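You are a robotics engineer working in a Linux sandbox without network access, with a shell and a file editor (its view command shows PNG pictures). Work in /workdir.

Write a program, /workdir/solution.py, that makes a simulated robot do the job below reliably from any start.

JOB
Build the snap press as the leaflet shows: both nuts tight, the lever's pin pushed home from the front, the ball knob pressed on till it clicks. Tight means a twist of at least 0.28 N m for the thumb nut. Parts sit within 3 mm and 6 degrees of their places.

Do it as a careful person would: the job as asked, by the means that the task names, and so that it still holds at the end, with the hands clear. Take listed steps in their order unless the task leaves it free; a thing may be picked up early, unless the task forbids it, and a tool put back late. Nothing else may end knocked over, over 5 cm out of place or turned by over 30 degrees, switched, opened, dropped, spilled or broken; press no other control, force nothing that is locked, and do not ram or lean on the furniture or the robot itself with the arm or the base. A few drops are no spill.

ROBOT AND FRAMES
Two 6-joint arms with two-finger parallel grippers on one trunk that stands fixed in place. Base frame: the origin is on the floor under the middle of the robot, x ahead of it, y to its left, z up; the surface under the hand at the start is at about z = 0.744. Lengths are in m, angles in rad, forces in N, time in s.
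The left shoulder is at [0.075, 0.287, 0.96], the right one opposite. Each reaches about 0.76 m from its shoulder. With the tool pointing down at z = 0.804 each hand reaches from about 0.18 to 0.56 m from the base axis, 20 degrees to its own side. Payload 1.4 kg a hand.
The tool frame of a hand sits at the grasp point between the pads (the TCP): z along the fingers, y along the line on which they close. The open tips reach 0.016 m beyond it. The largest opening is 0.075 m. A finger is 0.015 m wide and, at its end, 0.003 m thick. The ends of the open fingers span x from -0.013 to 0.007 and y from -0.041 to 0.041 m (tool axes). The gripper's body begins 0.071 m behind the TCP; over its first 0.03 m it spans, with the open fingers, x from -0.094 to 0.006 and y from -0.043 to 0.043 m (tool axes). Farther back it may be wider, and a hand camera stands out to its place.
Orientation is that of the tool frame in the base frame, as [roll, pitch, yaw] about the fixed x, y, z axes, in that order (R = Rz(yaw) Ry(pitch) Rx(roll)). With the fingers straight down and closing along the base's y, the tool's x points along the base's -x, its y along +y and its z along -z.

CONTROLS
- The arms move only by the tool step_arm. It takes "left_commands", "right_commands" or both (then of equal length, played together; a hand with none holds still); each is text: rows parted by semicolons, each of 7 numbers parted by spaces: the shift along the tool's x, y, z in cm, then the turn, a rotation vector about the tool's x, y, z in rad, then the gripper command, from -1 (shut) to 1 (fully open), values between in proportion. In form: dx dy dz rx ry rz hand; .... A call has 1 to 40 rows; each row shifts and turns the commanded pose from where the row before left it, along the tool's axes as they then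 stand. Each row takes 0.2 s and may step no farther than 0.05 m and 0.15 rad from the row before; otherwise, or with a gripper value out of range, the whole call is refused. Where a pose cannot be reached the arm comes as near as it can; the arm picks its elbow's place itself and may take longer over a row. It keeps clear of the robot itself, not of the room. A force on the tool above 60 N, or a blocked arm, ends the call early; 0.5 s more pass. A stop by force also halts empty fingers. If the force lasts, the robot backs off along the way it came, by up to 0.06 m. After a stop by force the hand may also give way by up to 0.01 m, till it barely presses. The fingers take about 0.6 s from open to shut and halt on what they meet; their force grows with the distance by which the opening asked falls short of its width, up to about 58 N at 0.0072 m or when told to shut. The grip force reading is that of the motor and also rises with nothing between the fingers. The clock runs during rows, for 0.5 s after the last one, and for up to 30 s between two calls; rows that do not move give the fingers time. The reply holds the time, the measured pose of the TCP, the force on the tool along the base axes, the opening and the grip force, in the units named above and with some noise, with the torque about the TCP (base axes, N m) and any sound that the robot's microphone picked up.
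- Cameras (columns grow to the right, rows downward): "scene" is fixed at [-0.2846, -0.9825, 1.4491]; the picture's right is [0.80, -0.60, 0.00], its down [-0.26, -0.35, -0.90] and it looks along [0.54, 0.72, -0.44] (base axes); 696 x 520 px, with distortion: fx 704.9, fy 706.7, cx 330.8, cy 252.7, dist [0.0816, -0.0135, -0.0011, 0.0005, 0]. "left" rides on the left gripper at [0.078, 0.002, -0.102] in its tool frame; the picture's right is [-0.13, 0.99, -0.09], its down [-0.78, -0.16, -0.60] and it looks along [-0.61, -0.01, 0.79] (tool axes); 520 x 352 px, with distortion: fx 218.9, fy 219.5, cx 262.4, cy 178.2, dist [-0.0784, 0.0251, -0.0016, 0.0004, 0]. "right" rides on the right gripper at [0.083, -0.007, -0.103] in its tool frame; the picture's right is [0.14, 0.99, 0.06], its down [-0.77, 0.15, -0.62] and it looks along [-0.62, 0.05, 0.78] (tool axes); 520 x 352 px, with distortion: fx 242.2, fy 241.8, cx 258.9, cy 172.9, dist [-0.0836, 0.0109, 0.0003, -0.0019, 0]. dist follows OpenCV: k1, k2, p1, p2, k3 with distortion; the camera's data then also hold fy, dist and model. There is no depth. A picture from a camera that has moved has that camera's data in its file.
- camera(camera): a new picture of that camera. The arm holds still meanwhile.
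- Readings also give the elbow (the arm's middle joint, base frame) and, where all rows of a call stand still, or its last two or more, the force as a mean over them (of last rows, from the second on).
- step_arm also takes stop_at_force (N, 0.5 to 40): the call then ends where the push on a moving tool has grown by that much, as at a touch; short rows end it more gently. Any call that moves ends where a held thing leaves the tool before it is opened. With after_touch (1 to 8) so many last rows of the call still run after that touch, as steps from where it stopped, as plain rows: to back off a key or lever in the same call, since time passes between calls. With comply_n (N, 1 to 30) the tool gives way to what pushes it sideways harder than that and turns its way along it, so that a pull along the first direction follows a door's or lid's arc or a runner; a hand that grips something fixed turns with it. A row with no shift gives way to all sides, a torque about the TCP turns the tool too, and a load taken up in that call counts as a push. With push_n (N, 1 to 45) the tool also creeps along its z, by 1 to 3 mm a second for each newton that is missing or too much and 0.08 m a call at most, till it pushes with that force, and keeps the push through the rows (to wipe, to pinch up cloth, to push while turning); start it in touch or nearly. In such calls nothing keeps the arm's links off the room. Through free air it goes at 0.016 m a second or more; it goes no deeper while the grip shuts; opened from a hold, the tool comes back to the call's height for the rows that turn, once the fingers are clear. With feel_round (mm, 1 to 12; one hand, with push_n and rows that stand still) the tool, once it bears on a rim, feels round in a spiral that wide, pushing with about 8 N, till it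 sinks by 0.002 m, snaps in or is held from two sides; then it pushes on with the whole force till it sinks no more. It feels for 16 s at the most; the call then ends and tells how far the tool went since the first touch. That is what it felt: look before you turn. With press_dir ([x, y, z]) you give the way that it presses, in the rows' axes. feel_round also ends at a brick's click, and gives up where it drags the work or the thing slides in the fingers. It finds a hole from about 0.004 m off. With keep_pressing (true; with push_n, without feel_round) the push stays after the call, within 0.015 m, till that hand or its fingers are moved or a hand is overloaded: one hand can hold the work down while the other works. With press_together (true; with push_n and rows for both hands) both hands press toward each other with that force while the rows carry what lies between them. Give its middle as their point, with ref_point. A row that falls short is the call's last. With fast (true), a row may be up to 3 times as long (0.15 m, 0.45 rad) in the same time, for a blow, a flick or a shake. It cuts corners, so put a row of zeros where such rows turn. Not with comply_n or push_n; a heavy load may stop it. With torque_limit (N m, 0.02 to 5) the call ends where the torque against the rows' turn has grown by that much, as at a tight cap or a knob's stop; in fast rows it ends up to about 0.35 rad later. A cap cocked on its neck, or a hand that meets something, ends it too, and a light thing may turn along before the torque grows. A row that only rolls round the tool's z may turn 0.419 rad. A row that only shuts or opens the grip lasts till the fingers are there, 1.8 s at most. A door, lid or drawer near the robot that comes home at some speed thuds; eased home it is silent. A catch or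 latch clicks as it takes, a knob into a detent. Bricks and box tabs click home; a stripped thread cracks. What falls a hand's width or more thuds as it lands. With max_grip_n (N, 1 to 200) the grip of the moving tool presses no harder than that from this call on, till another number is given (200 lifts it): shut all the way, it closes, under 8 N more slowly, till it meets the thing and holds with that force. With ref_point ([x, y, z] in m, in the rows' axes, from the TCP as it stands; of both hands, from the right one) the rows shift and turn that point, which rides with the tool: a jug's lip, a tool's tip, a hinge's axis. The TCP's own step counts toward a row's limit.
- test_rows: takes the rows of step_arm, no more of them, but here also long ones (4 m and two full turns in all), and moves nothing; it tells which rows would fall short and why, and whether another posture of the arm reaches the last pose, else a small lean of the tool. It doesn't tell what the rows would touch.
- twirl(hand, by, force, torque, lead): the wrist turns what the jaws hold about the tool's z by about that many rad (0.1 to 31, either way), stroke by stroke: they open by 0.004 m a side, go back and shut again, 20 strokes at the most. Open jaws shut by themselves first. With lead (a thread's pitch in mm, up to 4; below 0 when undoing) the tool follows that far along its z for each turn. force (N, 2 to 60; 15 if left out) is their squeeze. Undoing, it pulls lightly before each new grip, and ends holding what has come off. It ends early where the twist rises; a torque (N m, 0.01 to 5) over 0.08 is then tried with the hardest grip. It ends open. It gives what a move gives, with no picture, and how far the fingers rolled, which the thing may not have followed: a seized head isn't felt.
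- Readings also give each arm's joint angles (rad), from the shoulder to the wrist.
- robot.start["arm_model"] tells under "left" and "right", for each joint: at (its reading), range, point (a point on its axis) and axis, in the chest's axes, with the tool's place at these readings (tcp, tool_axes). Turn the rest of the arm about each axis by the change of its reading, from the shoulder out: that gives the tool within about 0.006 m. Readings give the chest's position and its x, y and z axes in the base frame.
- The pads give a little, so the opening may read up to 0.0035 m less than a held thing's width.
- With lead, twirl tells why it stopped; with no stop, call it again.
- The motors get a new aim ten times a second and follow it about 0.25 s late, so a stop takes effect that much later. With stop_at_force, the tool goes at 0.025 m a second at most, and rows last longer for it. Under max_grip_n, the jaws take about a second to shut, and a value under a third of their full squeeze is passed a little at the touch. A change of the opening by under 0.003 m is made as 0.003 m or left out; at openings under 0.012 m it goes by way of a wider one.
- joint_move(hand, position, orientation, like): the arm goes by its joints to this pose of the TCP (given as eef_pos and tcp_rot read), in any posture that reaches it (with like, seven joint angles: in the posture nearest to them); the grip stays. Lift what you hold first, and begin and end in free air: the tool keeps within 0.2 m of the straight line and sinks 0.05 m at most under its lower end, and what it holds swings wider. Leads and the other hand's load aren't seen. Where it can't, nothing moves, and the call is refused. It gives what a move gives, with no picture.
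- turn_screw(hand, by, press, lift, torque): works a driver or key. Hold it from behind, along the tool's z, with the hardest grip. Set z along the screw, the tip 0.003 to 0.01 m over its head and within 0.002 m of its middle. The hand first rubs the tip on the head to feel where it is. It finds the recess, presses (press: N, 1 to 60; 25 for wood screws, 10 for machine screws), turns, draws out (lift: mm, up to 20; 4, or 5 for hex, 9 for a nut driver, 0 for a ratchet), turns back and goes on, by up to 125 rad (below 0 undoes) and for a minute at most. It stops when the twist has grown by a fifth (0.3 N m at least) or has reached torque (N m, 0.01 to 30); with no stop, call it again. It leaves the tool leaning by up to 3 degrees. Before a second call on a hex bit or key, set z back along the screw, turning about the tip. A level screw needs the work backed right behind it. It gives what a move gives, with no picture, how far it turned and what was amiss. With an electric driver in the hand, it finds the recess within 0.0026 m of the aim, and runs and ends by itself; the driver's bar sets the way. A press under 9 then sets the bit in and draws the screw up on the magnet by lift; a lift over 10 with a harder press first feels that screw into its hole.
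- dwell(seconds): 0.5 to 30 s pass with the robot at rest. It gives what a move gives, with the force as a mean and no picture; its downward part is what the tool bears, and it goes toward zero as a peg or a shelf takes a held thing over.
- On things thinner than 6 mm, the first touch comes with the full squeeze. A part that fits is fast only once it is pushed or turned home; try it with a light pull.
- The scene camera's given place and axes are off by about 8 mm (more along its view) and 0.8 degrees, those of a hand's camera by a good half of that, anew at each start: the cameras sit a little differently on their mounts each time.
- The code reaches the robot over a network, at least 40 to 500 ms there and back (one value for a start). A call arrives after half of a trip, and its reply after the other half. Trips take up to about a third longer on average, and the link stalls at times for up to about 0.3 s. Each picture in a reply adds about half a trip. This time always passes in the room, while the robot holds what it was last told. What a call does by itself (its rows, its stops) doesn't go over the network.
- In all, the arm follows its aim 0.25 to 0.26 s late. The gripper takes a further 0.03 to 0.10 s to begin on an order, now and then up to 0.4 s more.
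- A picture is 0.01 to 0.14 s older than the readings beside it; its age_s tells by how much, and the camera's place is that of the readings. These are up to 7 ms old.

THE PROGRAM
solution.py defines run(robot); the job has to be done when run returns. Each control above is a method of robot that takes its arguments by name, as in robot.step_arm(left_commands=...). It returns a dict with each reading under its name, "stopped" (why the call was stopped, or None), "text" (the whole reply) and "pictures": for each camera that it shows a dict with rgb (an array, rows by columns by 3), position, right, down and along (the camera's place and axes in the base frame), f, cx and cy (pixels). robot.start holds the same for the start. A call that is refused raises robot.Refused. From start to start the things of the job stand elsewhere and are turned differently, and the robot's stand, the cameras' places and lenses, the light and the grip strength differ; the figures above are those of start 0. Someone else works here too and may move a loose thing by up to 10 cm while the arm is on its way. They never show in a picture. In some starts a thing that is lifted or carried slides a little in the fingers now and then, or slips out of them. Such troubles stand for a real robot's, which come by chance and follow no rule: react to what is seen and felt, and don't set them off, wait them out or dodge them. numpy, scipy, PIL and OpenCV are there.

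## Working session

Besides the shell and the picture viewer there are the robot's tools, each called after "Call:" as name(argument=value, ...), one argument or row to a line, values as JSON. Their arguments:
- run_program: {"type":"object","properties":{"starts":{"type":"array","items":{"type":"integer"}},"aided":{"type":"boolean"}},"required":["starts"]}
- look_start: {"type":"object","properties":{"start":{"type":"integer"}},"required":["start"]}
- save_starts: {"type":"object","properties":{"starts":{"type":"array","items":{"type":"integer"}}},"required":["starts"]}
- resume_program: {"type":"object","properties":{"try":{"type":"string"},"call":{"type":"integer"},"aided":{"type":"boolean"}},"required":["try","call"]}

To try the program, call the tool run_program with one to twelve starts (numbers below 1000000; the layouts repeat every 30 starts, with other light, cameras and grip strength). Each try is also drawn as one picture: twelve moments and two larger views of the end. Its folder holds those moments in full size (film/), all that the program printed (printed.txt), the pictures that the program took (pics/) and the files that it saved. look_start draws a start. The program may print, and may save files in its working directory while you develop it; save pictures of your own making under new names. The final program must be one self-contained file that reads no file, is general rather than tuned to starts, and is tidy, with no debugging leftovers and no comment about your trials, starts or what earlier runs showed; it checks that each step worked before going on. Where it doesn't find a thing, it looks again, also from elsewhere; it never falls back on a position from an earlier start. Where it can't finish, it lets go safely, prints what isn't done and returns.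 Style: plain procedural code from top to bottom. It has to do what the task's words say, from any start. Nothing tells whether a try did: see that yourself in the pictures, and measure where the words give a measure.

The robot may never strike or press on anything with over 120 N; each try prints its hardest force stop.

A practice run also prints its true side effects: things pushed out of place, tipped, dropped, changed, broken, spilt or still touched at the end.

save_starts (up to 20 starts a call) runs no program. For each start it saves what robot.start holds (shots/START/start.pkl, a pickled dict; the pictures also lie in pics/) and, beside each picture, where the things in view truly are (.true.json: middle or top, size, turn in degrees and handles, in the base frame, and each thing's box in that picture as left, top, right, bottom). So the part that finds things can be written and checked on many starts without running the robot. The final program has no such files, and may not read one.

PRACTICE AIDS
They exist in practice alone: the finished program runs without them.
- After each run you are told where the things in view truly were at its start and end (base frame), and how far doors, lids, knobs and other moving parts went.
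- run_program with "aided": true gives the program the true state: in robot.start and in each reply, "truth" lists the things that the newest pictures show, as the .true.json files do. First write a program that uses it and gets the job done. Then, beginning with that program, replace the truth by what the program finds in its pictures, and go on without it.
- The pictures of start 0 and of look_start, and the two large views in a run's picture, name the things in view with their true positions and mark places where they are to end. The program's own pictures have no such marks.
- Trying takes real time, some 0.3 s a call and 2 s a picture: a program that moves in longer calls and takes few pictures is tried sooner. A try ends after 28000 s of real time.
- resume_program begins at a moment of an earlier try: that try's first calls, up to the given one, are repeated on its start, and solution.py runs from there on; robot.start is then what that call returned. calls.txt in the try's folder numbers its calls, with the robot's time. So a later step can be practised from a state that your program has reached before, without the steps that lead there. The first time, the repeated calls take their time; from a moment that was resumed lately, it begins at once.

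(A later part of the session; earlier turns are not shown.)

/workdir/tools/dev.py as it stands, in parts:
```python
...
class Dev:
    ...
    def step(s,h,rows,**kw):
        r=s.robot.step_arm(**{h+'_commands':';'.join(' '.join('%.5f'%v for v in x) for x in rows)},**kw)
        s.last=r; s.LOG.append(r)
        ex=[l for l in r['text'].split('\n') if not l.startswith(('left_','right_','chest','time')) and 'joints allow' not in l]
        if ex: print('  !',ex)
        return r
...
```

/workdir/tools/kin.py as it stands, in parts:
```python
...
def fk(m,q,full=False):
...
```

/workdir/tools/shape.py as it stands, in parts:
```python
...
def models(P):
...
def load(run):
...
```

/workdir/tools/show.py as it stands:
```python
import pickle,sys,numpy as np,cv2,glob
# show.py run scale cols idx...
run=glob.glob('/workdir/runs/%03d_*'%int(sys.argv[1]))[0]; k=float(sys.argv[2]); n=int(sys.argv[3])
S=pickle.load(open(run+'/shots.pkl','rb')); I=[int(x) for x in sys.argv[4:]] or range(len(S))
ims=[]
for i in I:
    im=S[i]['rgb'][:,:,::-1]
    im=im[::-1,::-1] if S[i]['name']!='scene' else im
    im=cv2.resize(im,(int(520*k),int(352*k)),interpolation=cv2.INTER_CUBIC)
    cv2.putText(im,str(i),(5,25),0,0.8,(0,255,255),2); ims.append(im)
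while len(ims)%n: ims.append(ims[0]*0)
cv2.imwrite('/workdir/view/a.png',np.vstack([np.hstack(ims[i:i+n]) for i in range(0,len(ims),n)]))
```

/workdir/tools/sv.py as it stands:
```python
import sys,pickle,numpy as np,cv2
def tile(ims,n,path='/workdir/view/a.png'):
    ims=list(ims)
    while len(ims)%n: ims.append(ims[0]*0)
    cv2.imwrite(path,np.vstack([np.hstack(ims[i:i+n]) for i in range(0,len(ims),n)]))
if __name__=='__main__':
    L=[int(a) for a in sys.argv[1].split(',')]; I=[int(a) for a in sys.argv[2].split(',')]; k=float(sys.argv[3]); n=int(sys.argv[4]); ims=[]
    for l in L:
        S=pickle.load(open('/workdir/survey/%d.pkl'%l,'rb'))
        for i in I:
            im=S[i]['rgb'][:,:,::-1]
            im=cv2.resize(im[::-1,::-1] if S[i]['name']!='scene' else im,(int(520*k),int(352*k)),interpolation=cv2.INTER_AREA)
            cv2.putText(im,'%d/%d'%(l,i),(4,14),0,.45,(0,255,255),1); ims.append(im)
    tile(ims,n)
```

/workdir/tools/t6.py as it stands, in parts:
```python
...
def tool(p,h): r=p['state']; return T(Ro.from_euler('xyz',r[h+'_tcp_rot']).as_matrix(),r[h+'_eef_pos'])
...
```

View /workdir/view/b.png

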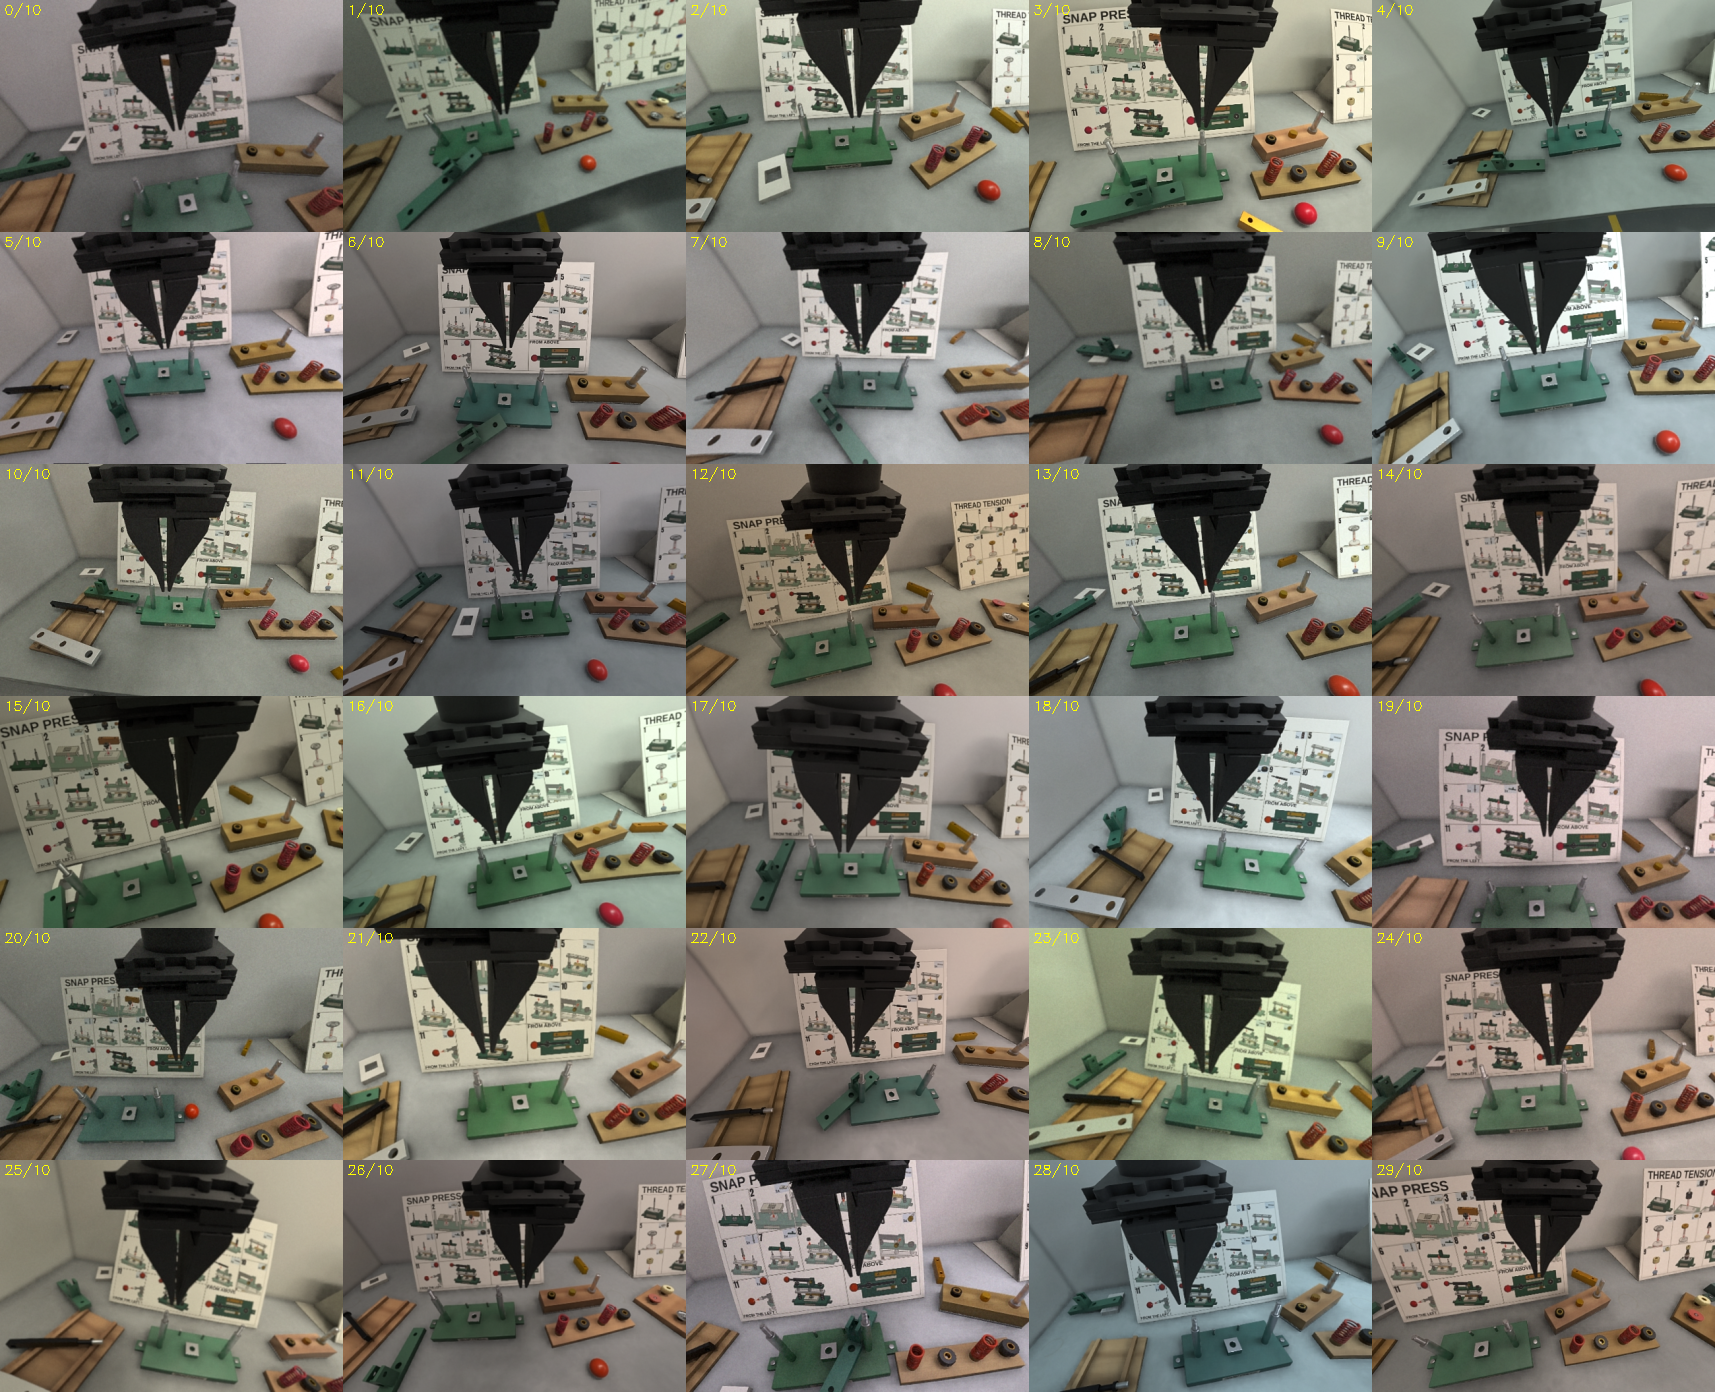

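View /workdir/view/a.png

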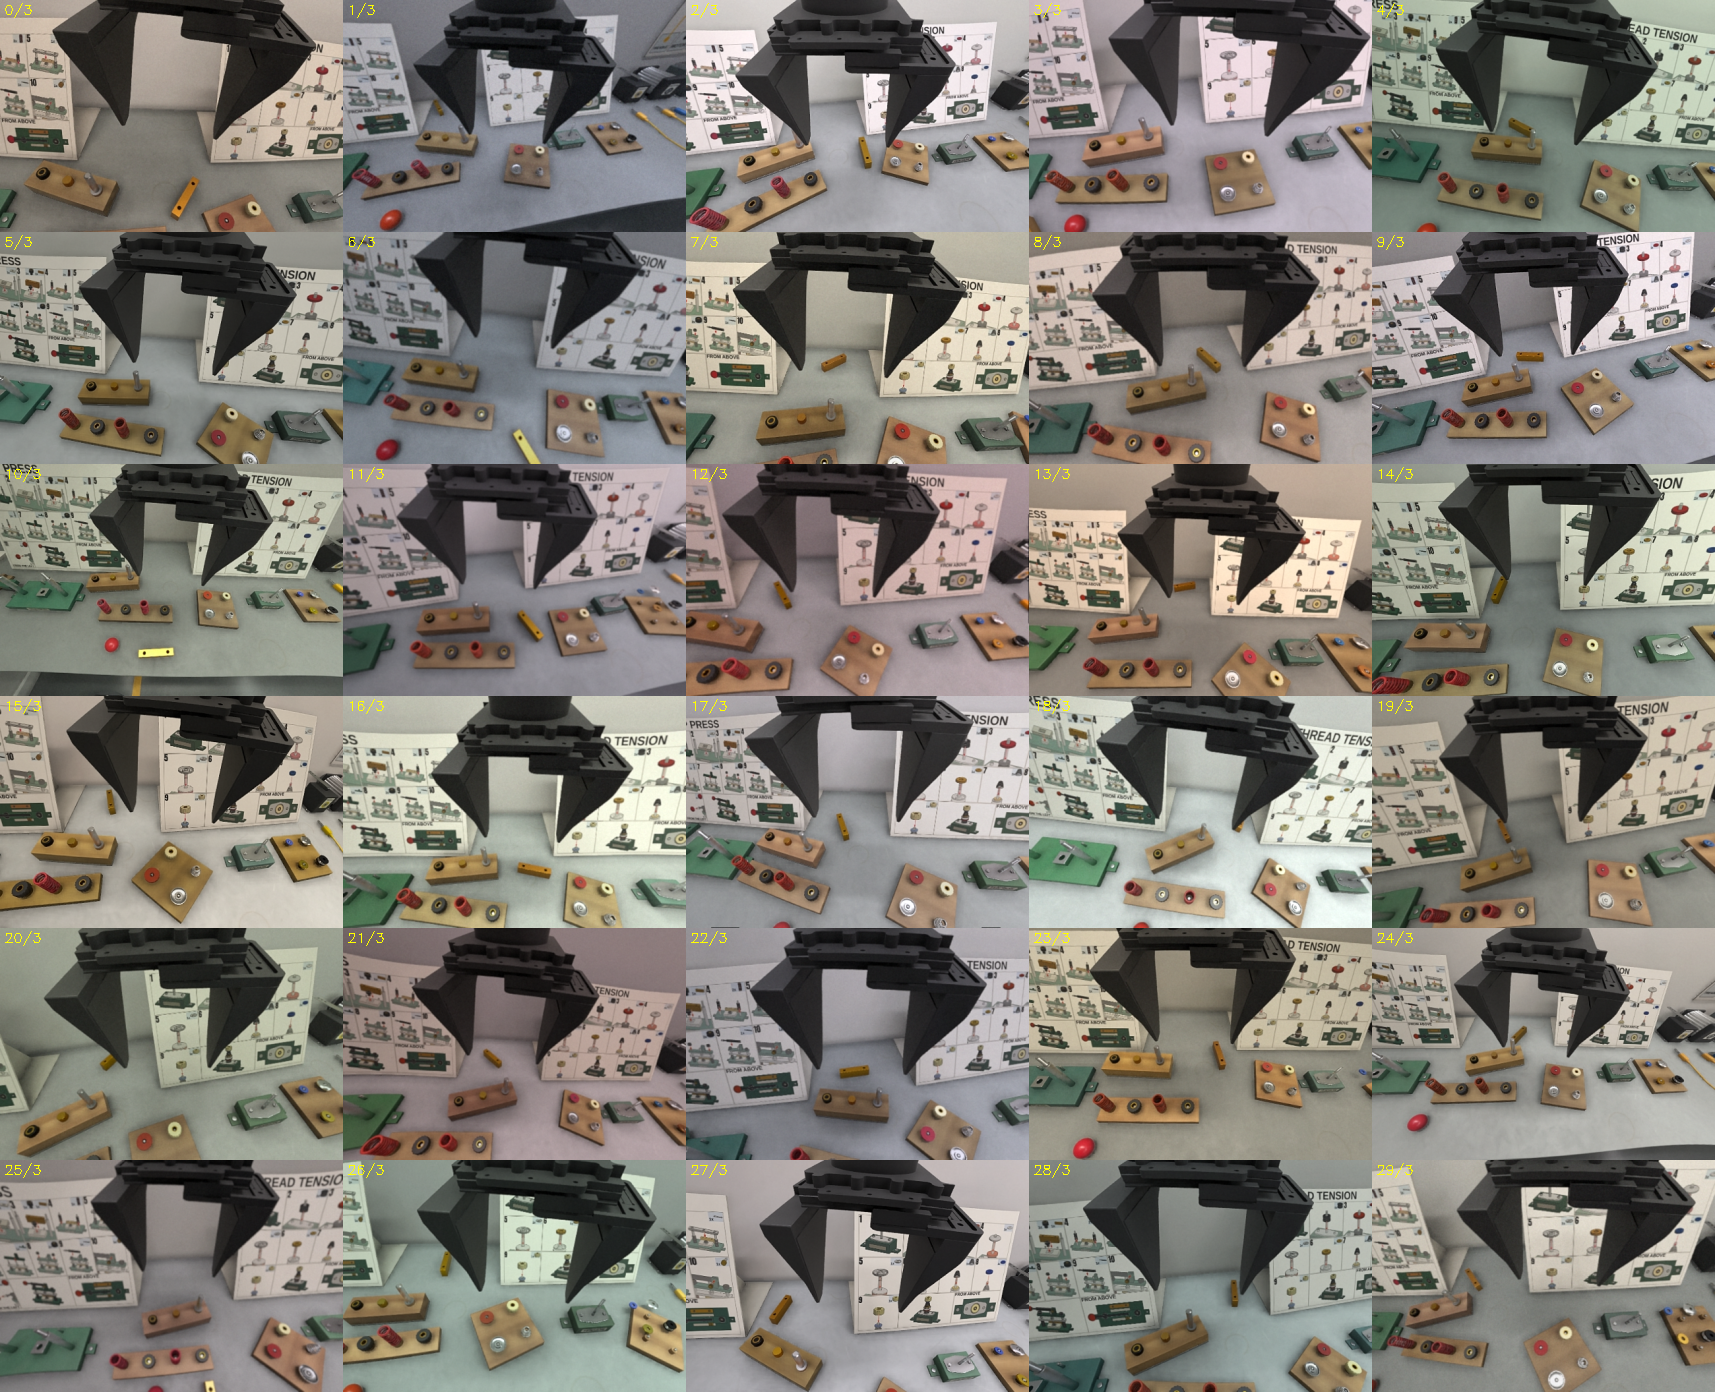

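```bash
cd /workdir
cat > /tmp/k.py <<'E'
import sys; sys.path.insert(0,'/workdir/tools')
from kin import *
d=pickle.load(open('shots/0/start.pkl','rb'))
for h in('left','right'):
    m=d['arm_model'][h]; print(m['range'])
    p,R,ax,pt=fk(m,np.array([0,0,np.pi/2,0,np.pi/2,0]),True); print(p,R,np.c_[ax,pt],sep='\n')
print([ (pickle.load(open('shots/%d/start.pkl'%i,'rb'))['chest position']) for i in range(8)], d.keys())
E
python /tmp/k.py; python tools/show.py 9 1 3 0 1 3 4 5 7
```

```text
[[-2.58309, 3.01942], [-1.53589, 2.05949], [0.0, 0.0], [0.03491, 3.05433], [-1.53589, 1.53589], [0.03491, 3.10669], [-2.05949, 2.05949]]
[0.5652 0.3    1.2401]
[[ 0.0001  0.      1.    ]
 [ 0.0001  1.      0.    ]
 [-1.      0.0001  0.0001]]
[[ 0.      0.     -1.      0.06    0.3     0.9191]
 [-0.      1.      0.      0.08    0.3     0.96  ]
 [-0.      1.      0.      0.08    0.2999  1.224 ]
 [-0.      1.      0.      0.325   0.3     1.284 ]
 [-0.0001 -0.      1.      0.3989  0.3     1.3235]
 [-1.     -0.     -0.0001  0.4343  0.3     1.2841]]
[[-2.58309, 3.01942], [-1.53589, 2.05949], [0.0, 0.0], [0.03491, 3.05433], [-1.53589, 1.53589], [0.03491, 3.10669], [-2.05949, 2.05949]]
[ 0.5653 -0.3     1.24  ]
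[[ 0.0001 -0.0001  1.    ]
 [-0.0001  1.      0.0001]
 [-1.      0.      0.0001]]
[[ 0.      0.      1.      0.06   -0.3     0.9191]
 [ 0.      1.      0.      0.08   -0.3     0.96  ]
 [ 0.      1.     -0.      0.0799 -0.3     1.224 ]
 [ 0.      1.     -0.      0.325  -0.3     1.284 ]
 [-0.      0.     -1.      0.3989 -0.3     1.3235]
 [ 1.      0.0001  0.0001  0.4343 -0.3     1.284 ]]
[[0.0, -0.0002, 0.9601], [-0.0001, -0.0, 0.9599], [0.0, 0.0001, 0.9601], [-0.0001, -0.0002, 0.9601], [-0.0002, 0.0001, 0.9601], [0.0, 0.0, 0.96], [0.0, -0.0001, 0.9601], [0.0, -0.0001, 0.9601]] dict_keys(['stopped', 'text', 'time', 'left_eef_pos', 'left_tcp_rot', 'left_ft_force', 'left_ft_torque', 'left_width', 'left_grip_force', 'left_joint angles', 'left_elbow', 'right_eef_pos', 'right_tcp_rot', 'right_ft_force', 'right_ft_torque', 'right_width', 'right_grip_force', 'right_joint angles', 'right_elbow', 'chest position', 'chest axes', 'pictures', 'arm_model'])
```

```bash
cd /workdir; mkdir -p src; cat > src/a_geometry.py <<'E'
"""Builds the snap press with two arms, guided by the hand cameras.

The parts are modelled by their edges. A Kalman filter fits these edges to every picture and so
keeps track of the parts and of the errors of the arms' readings. Grasps and paths are searched
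against the same models. Poses are 4 x 4 matrices; shapes are given in mm, all else is in m.
"""
import itertools

import cv2
import numpy as np
from scipy.spatial import ConvexHull
from scipy.spatial.transform import Rotation

HANDS = ('left', 'right')
OTHER = {'left': 'right', 'right': 'left'}
DEG = np.pi / 180
MM = 0.001
EX, EY, EZ = np.eye(3)

# ---------------------------------------------------------------- poses


def pose(position=(0, 0, 0), rotvec=(0, 0, 0)):
    position, rotvec = np.broadcast_arrays(np.asarray(position, float), np.asarray(rotvec, float))
    out = np.zeros(position.shape[:-1] + (4, 4))
    out[..., :3, :3] = Rotation.from_rotvec(np.array(rotvec).reshape(-1, 3)).as_matrix().reshape(out[..., :3, :3].shape)
    out[..., :3, 3] = position
    out[..., 3, 3] = 1
    return out


def shift(x=0.0, y=0.0, z=0.0):
    return pose(np.stack(np.broadcast_arrays(x, y, z), -1))


def turn(axis, degrees):
    return pose(rotvec=np.asarray(degrees, float)[..., None] * DEG * axis)


def inverse(frame):
    out = frame.copy()
    out[..., :3, :3] = np.swapaxes(frame[..., :3, :3], -1, -2)
    out[..., :3, 3:] = -out[..., :3, :3] @ frame[..., :3, 3:]
    return out


def apply(frame, points):
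    return points @ np.swapaxes(frame[..., :3, :3], -1, -2) + frame[..., None, :3, 3]


def rotvec_of(frame):
    return Rotation.from_matrix(frame[..., :3, :3].reshape(-1, 3, 3)).as_rotvec().reshape(frame.shape[:-2] + (3,))


def nudged(frame, step):
    """Shifts a frame by step[:3] and turns it about its own origin by step[3:], in the outer axes."""
    out = pose(rotvec=step[..., 3:6]) @ frame
    out[..., :3, 3] = frame[..., :3, 3] + step[..., :3]
    return out


def difference(frame, start):
    """The step that nudges start into frame."""
    return np.concatenate([frame[..., :3, 3] - start[..., :3, 3], rotvec_of(frame @ inverse(start))], -1)


def length(vectors):
    return np.sqrt((vectors * vectors).sum(-1))


def unit(vectors):
    return vectors / (length(vectors)[..., None] + 1e-12)


def grid(*values):
    return [a.ravel() for a in np.meshgrid(*values, indexing='ij')]


def pointing(yaw=0.0, pitch=0.0, roll=0.0):
    """A tool that points down, then leans by pitch towards the heading yaw (degrees)."""
    return turn(EZ, yaw) @ turn(EY, 180 - np.asarray(pitch)) @ turn(EZ, roll)


# ---------------------------------------------------------------- the arms

FOOT = {'left': np.array([0.06, 0.3, 0.96]), 'right': np.array([0.06, -0.3, 0.96])}
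LINKS = np.array([[0, 0, 0], [0.02, 0, 0], [0, 0, 0.264], [0.245, 0, 0.06], [0.0739, 0, 0], [0, 0, 0]])
AXES = np.array([EZ, EY, EY, EY, EZ, EX])
FLANGE = shift(0.1664, 0, -0.044) @ turn(EY, 90)
LOWEST = np.array([-2.5, -1.535, -1.535, -1.535, -1.535, -2.059])
HIGHEST = np.array([2.5, 2.059, 1.483, 1.535, 1.535, 2.059])
STRETCHED = -np.arctan2(0.245, 0.06)
STIFFNESS = np.array([80, 80, 80, 10, 10, 10])
OPEN = 0.075


def joint_frames(hand, joints):
    """The frames of the six joints and of the tool."""
    steps = pose(LINKS, joints[..., None] * AXES)
    frames = [pose(FOOT[hand]) @ steps[..., 0, :, :]]
    for k in range(1, 6):
        frames.append(frames[-1] @ steps[..., k, :, :])
    return frames + [frames[-1] @ FLANGE]


def tool_at(hand, joints):
    return joint_frames(hand, joints)[6]


def joints_for(hand, tool):
    """The joint angles that reach a tool pose; out of reach, the elbow comes out stretched."""
    wrist = tool @ inverse(FLANGE)
    place = wrist[..., :3, 3] - FOOT[hand]
    q1 = np.arctan2(place[..., 1], place[..., 0])
    rest = turn(EZ, -q1 / DEG) @ wrist
    pitch = np.arctan2(-rest[..., 2, 0], rest[..., 0, 0])
    q5 = np.arcsin(np.clip(rest[..., 1, 0], -1, 1))
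    q6 = np.arctan2(-rest[..., 1, 2], rest[..., 1, 1])
    out = length(place[..., :2]) - LINKS[1, 0] - LINKS[4, 0] * np.cos(pitch)
    up = place[..., 2] + LINKS[4, 0] * np.sin(pitch)
    upper, fore = length(LINKS[2:4])
    bend = np.arccos(np.clip((out ** 2 + up ** 2 - upper ** 2 - fore ** 2) / (2 * upper * fore), -1, 1))
    q2 = np.arctan2(out, up) - np.arctan2(fore * np.sin(bend), upper + fore * np.cos(bend))
    q3 = bend + STRETCHED
    return np.stack([q1, q2, q3, pitch - q2 - q3, q5, q6], -1)


def room_to_move(joints):
    """The angle left before a joint meets its stop or the elbow is all but stretched."""
    stops = np.minimum(joints - LOWEST, HIGHEST - joints).min(-1)
    return np.minimum(stops, (joints[..., 2] - STRETCHED - 0.3) / 2)


def jacobian(hand, joints):
    frames = np.array(joint_frames(hand, joints))
    axes = np.einsum('kij,kj->ki', frames[:6, :3, :3], AXES)
    return np.hstack([np.cross(axes, frames[6, :3, 3] - frames[:6, :3, 3]), axes]).T


def weight_torques(hand, joints):
    frames = np.array(joint_frames(hand, joints))
    at = frames[:, :3, 3]
    masses = ((1, 1.2, (at[1] + at[2]) / 2), (2, 0.85, (at[2] + at[3]) / 2), (3, 0.45, at[4]), (5, 1.0, (at[5] + at[6]) / 2))
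    moments = np.zeros((6, 3))
    for link, mass, centre in masses:
        moments[:link + 1] += np.cross(centre - at[:link + 1], -9.81 * mass * EZ)
    return np.einsum('kij,kj,ki->k', frames[:6, :3, :3], AXES, moments)


E
cat > tools/lib.py <<'E'
"""dev: loads the source parts into one namespace"""
import glob,pickle,sys,time,os
for _f in sorted(glob.glob('/workdir/src/*.py')): exec(compile(open(_f).read(),_f,'exec'))
np.set_printoptions(precision=3,suppress=True,linewidth=200)
def tile(ims,n,path='/workdir/view/a.png'):
    ims=list(ims)
    while len(ims)%n: ims.append(ims[0]*0)
    cv2.imwrite(path,np.vstack([np.hstack(ims[i:i+n]) for i in range(0,len(ims),n)]))
def survey_shots(i): return pickle.load(open('/workdir/survey/%d.pkl'%i,'rb'))
def readpose(r,h): return pose(r[h+'_eef_pos'],Rotation.from_euler('xyz',r[h+'_tcp_rot']).as_rotvec())
def campose(p):
    M=np.eye(4); u,_,v=np.linalg.svd(np.c_[p['right'],p['down'],p['along']]); M[:3,:3]=u@v; M[:3,3]=p['position']; return M
E
cat > /tmp/k.py <<'E'
import sys; sys.path.insert(0,'/workdir/tools')
from lib import *
E=[]
for i in range(30):
    S=survey_shots(i); M={h:[] for h in HANDS}
    for p in S[:12]:
        h=p['name']; r=p['state']; T=readpose(r,h); q=joints_for(h,T); a=np.array(r[h+'_joint angles'])[[0,1,3,4,5,6]]-[0,0,np.pi/2,0,np.pi/2,0]
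        a*=[1,1,1,1,-1,1] if h=='right' else [-1,1,1,1,1,-1]
        E.append(np.r_[(q-a)*1000,difference(tool_at(h,q),T)*1000]); M[h].append(inverse(T)@campose(p))
    if i<4:
        for h in HANDS: print(M[h][0][:3,3]*1000,np.abs(difference(np.array(M[h]),M[h][0])).max(0)*1000)
print(np.mean(E,0),np.std(E,0),sep='\n'); print({k:v for k,v in p.items() if k not in('rgb','truth')})
E
python /tmp/k.py
```

```text
[  78.987    1.757 -102.088] [0.234 0.594 0.368 2.479 0.751 1.055]
[  83.855   -7.835 -101.309] [0.438 0.406 0.298 1.305 1.772 0.838]
[  87.314    2.503 -106.728] [0.176 0.556 0.169 1.038 1.815 1.506]
[  83.242  -13.601 -104.79 ] [0.328 0.385 0.178 1.131 1.226 1.354]
[  86.777    2.96  -104.859] [0.349 0.394 0.392 2.509 1.499 0.836]
[  82.391  -11.163 -105.772] [0.375 0.547 0.516 1.637 0.928 1.473]
[  86.961    4.773 -104.424] [0.246 0.402 0.455 0.659 1.704 2.34 ]
[  84.42    -5.502 -102.725] [0.185 0.497 0.2   1.445 0.883 2.276]
[ 0.067 -0.02  -0.026  0.069  0.008  0.063 -0.    -0.    -0.    -0.    -0.     0.   ]
[0.684 0.962 1.364 1.195 0.851 0.948 0.    0.    0.    0.    0.    0.   ]
{'position': array([ 0.287, -0.039,  1.032]), 'right': array([-0.143,  0.989,  0.032]), 'down': array([0.662, 0.071, 0.746]), 'along': array([ 0.735,  0.128, -0.666]), 'f': 209.2, 'cx': 262.1, 'cy': 180.3, 'fy': 210.6, 'dist': array([-0.087,  0.014,  0.001, -0.001,  0.   ]), 'model': 'radial', 'age_s': 0.091, 'name': 'right', 'state': {'stopped': None, 'time': 24.5, 'left_eef_pos': [0.2986, 0.3211, 0.9997], 'left_tcp_rot': [3.136, -0.004, -3.14], 'left_ft_force': [0.2, 0.5, 1.2], 'left_mean force': [0.0, -0.14, 0.16], 'left_ft_torque': [0.01, 0.02, -0.01], 'left_width': 0.004, 'left_grip_force': 0.0, 'left_joint angles': [-0.072, 0.047, 0.0, 1.7, 1.398, 1.576, -0.07], 'left_elbow':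 [0.0921, 0.3021, 1.224], 'right_eef_pos': [0.3911, -0.0311, 0.9529], 'right_tcp_rot': [3.133, 0.264, -3.141], 'right_ft_force': [-0.3, -0.3, 0.8], 'right_mean force': [-0.96, -0.61, -0.43], 'right_ft_torque': [-0.01, 0.04, -0.01], 'right_width': 0.0034, 'right_grip_force': 0.1, 'right_joint angles': [0.681, 0.546, 0.0, 1.218, 1.164, 1.728, 0.663], 'right_elbow': [0.1819, -0.2009, 1.186], "left joints allow a turn about the tool's z of": [2.094, -2.269], "right joints allow a turn about the tool's z of": [1.396, -2.793], 'chest position': [-0.0002, 0.0001, 0.9599], 'chest axes': [[1.0, 0.0, 0.0], [0.0, 1.0, 0.0], [0.0, 0.0, 1.0]]}}
```

View /workdir/view/a.png

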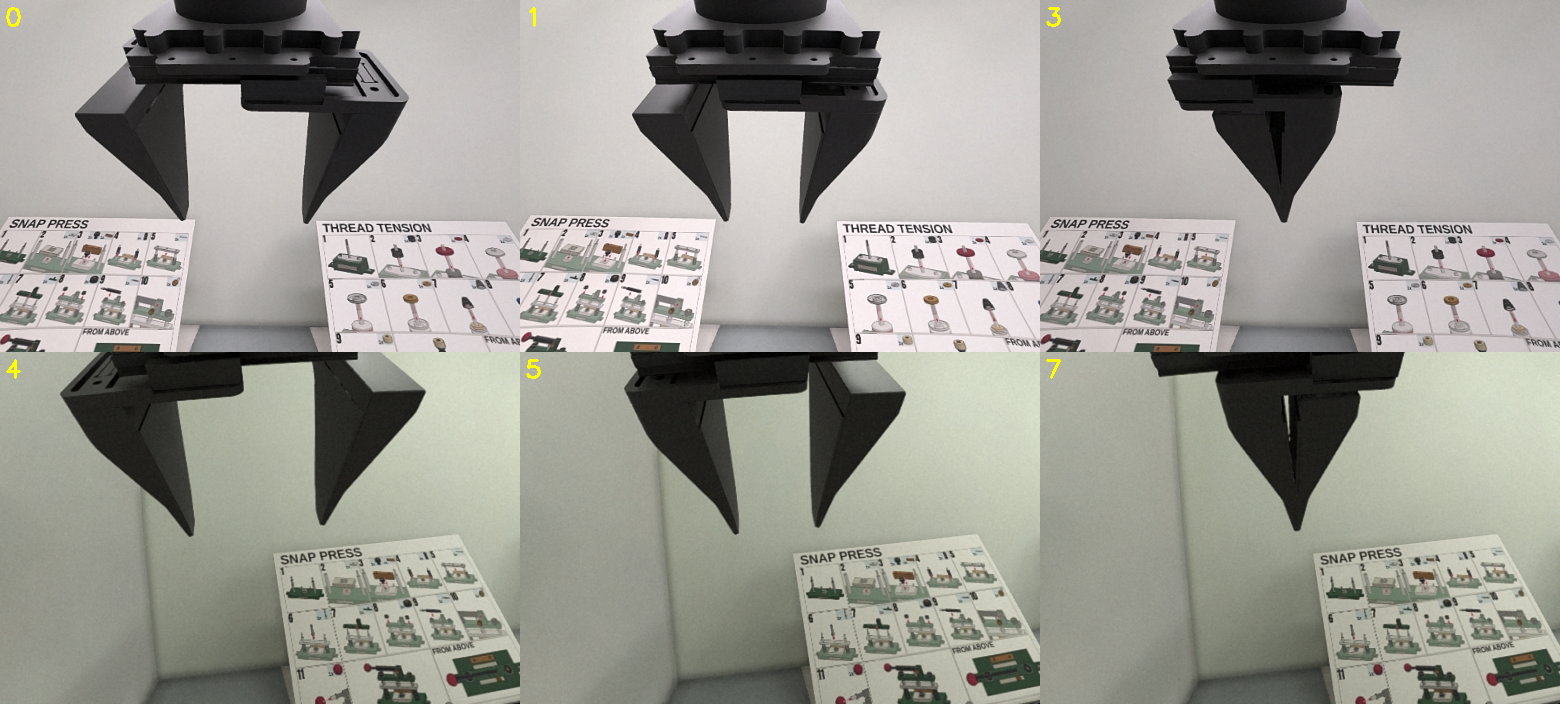

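```bash
cd /workdir; cat >> tools/lib.py <<'E'
def truth_of(S):
    out=[]
    for p in S:
        for t in p.get('truth') or []:
            if not any(o['name']==t['name'] and np.linalg.norm(np.subtract(o['centre'],t['centre']))<0.01 for o in out): out.append(t)
    return out
E
cat > /tmp/k.py <<'E'
import sys; sys.path.insert(0,'/workdir/tools')
from lib import *
import collections
Z=collections.defaultdict(list)
for i in range(30):
    T=truth_of(survey_shots(i)); g=[t for t in T if t['name']=='guide bar'][0]; s=max(g['size'])/0.176; tz=[t for t in T if t['name']=='pin rack'][0]['foot_top_z'][0]
    for t in T:
        n=t['name']+('2' if t['name']=='peg board' and max(t['size'])<0.19 else '')
        k=1 if n in('leaflet','peg board2') else s
        Z[n].append(np.r_[np.array(t['size'])/k,(np.array(t['foot_top_z'])-tz)/k]*1000)
    if i<12: print(i,round(s,3),tz,[(t['centre'][:2],t['yaw'],t['size'],t.get('tilt')) for t in T if t['name']=='leaflet'])
for n,v in Z.items(): print(n,len(v),np.median(v,0).round(1),np.std(v,0).round(1))
print([t for t in T if t['name'] in('leaflet','press head','press lever')])
E
python /tmp/k.py; python tools/sv.py 2,5,13,20 12 1.4 2
```

```text
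0 0.955 0.744 [([0.605, 0.029], -89.0, [0.401, 0.184, 0.253], 0)]
1 1.0 0.733 []
2 0.994 0.745 []
3 0.983 0.75 []
4 0.96 0.731 [([0.729, -0.055], -95.0, [0.449, 0.206, 0.283], 0)]
5 0.96 0.737 [([0.696, 0.034], -93.0, [0.435, 0.199, 0.275], 0)]
6 0.989 0.734 [([0.626, 0.021], -91.0, [0.43, 0.197, 0.272], 0)]
7 0.966 0.746 [([0.66, -0.009], -94.0, [0.428, 0.196, 0.27], 0)]
8 0.989 0.745 [([0.661, -0.046], -89.0, [0.428, 0.196, 0.27], 0)]
9 0.989 0.743 []
10 0.932 0.74 []
11 0.983 0.73 [([0.66, -0.027], -88.0, [0.444, 0.204, 0.281], 0)]
die table 30 [83.9 52.1 14.2  0.  14. ] [0.3 0.3 0.3 0.  0.4]
edge fence 30 [83.9 16.2 27.   0.  27. ] [0.3 0.3 0.3 0.3 0.4]
lower die 30 [22.  22.  24.  23.  47.1] [0.3 0.3 0.3 0.4 0.3]
return spring 60 [21.3 20.3 50.  24.  73.9] [0.3 0.3 0.3 0.4 0.4]
guide bar 30 [176.   30.   12.2  18.5  30.6] [0.  0.3 0.3 1.  0.9]
ram 30 [20.1 20.1 88.  10.2 98.2] [0.3 0.3 0.3 0.4 0.4]
press head 30 [176.   30.   58.3   0.   76. ] [ 0.   0.3  0.3  6.6 14.1]
press lever 30 [ 18.2  16.2 166.9  17.1  37.1] [0.3 0.3 0.5 2.3 1.4]
pivot pin 30 [18.2 18.2 40.9  9.2 50.1] [0.3 0.3 0.3 0.3 0.3]
thumb nut 60 [28.  28.  13.2 24.  37. ] [0.3 0.3 0.3 0.4 0.4]
ball knob 30 [34.  32.4 30.5  0.  30.6] [0.3 0.3 0.3 0.3 0.4]
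peg board 30 [215.9  52.1  29.    0.   29.2] [0.5 0.3 0.3 0.  0.4]
parts board 30 [144.3 227.7  18.5   0.   18.5] [ 6.7 11.7  0.9  0.   1. ]
pin rack 30 [167.9  56.1  36.    0.   36. ] [0.5 0.3 0.3 0.  0.4]
felt washer 22 [29.7 28.2  4.1 25.5 29.6] [1.4 1.5 0.1 1.3 1.5]
leaflet 19 [428. 196. 271.   0. 271.] [13.8  6.5  8.8  0.   8.5]
tension disc 24 [29.4 28.   4.1 25.3 29.4] [1.5 1.6 0.3 1.4 1.6]
cone spring 13 [20.3 19.3 16.5 25.4 41.7] [1.2 1.1 1.1 1.5 2.3]
tension nut 9 [27.1 27.1 12.5 26.  38.5] [1.6 1.6 0.9 1.6 2.2]
peg board2 2 [113. 117.  29.   0.  29.] [5. 5. 1. 0. 1.]
[{'name': 'press head', 'centre': [0.448, 0.549, 0.767], 'size': [0.17, 0.029, 0.056], 'yaw': -38.0, 'tilt': 6, 'foot_top_z': [0.731, 0.804]}, {'name': 'press lever', 'centre': [0.315, 0.503, 0.757], 'size': [0.017, 0.016, 0.162], 'yaw': -97.0, 'tilt': 92, 'foot_top_z': [0.745, 0.769]}, {'name': 'leaflet', 'centre': [0.583, 0.185, 0.872], 'size': [0.447, 0.205, 0.283], 'yaw': -85.0, 'tilt': 0, 'foot_top_z': [0.731, 1.013]}]
```

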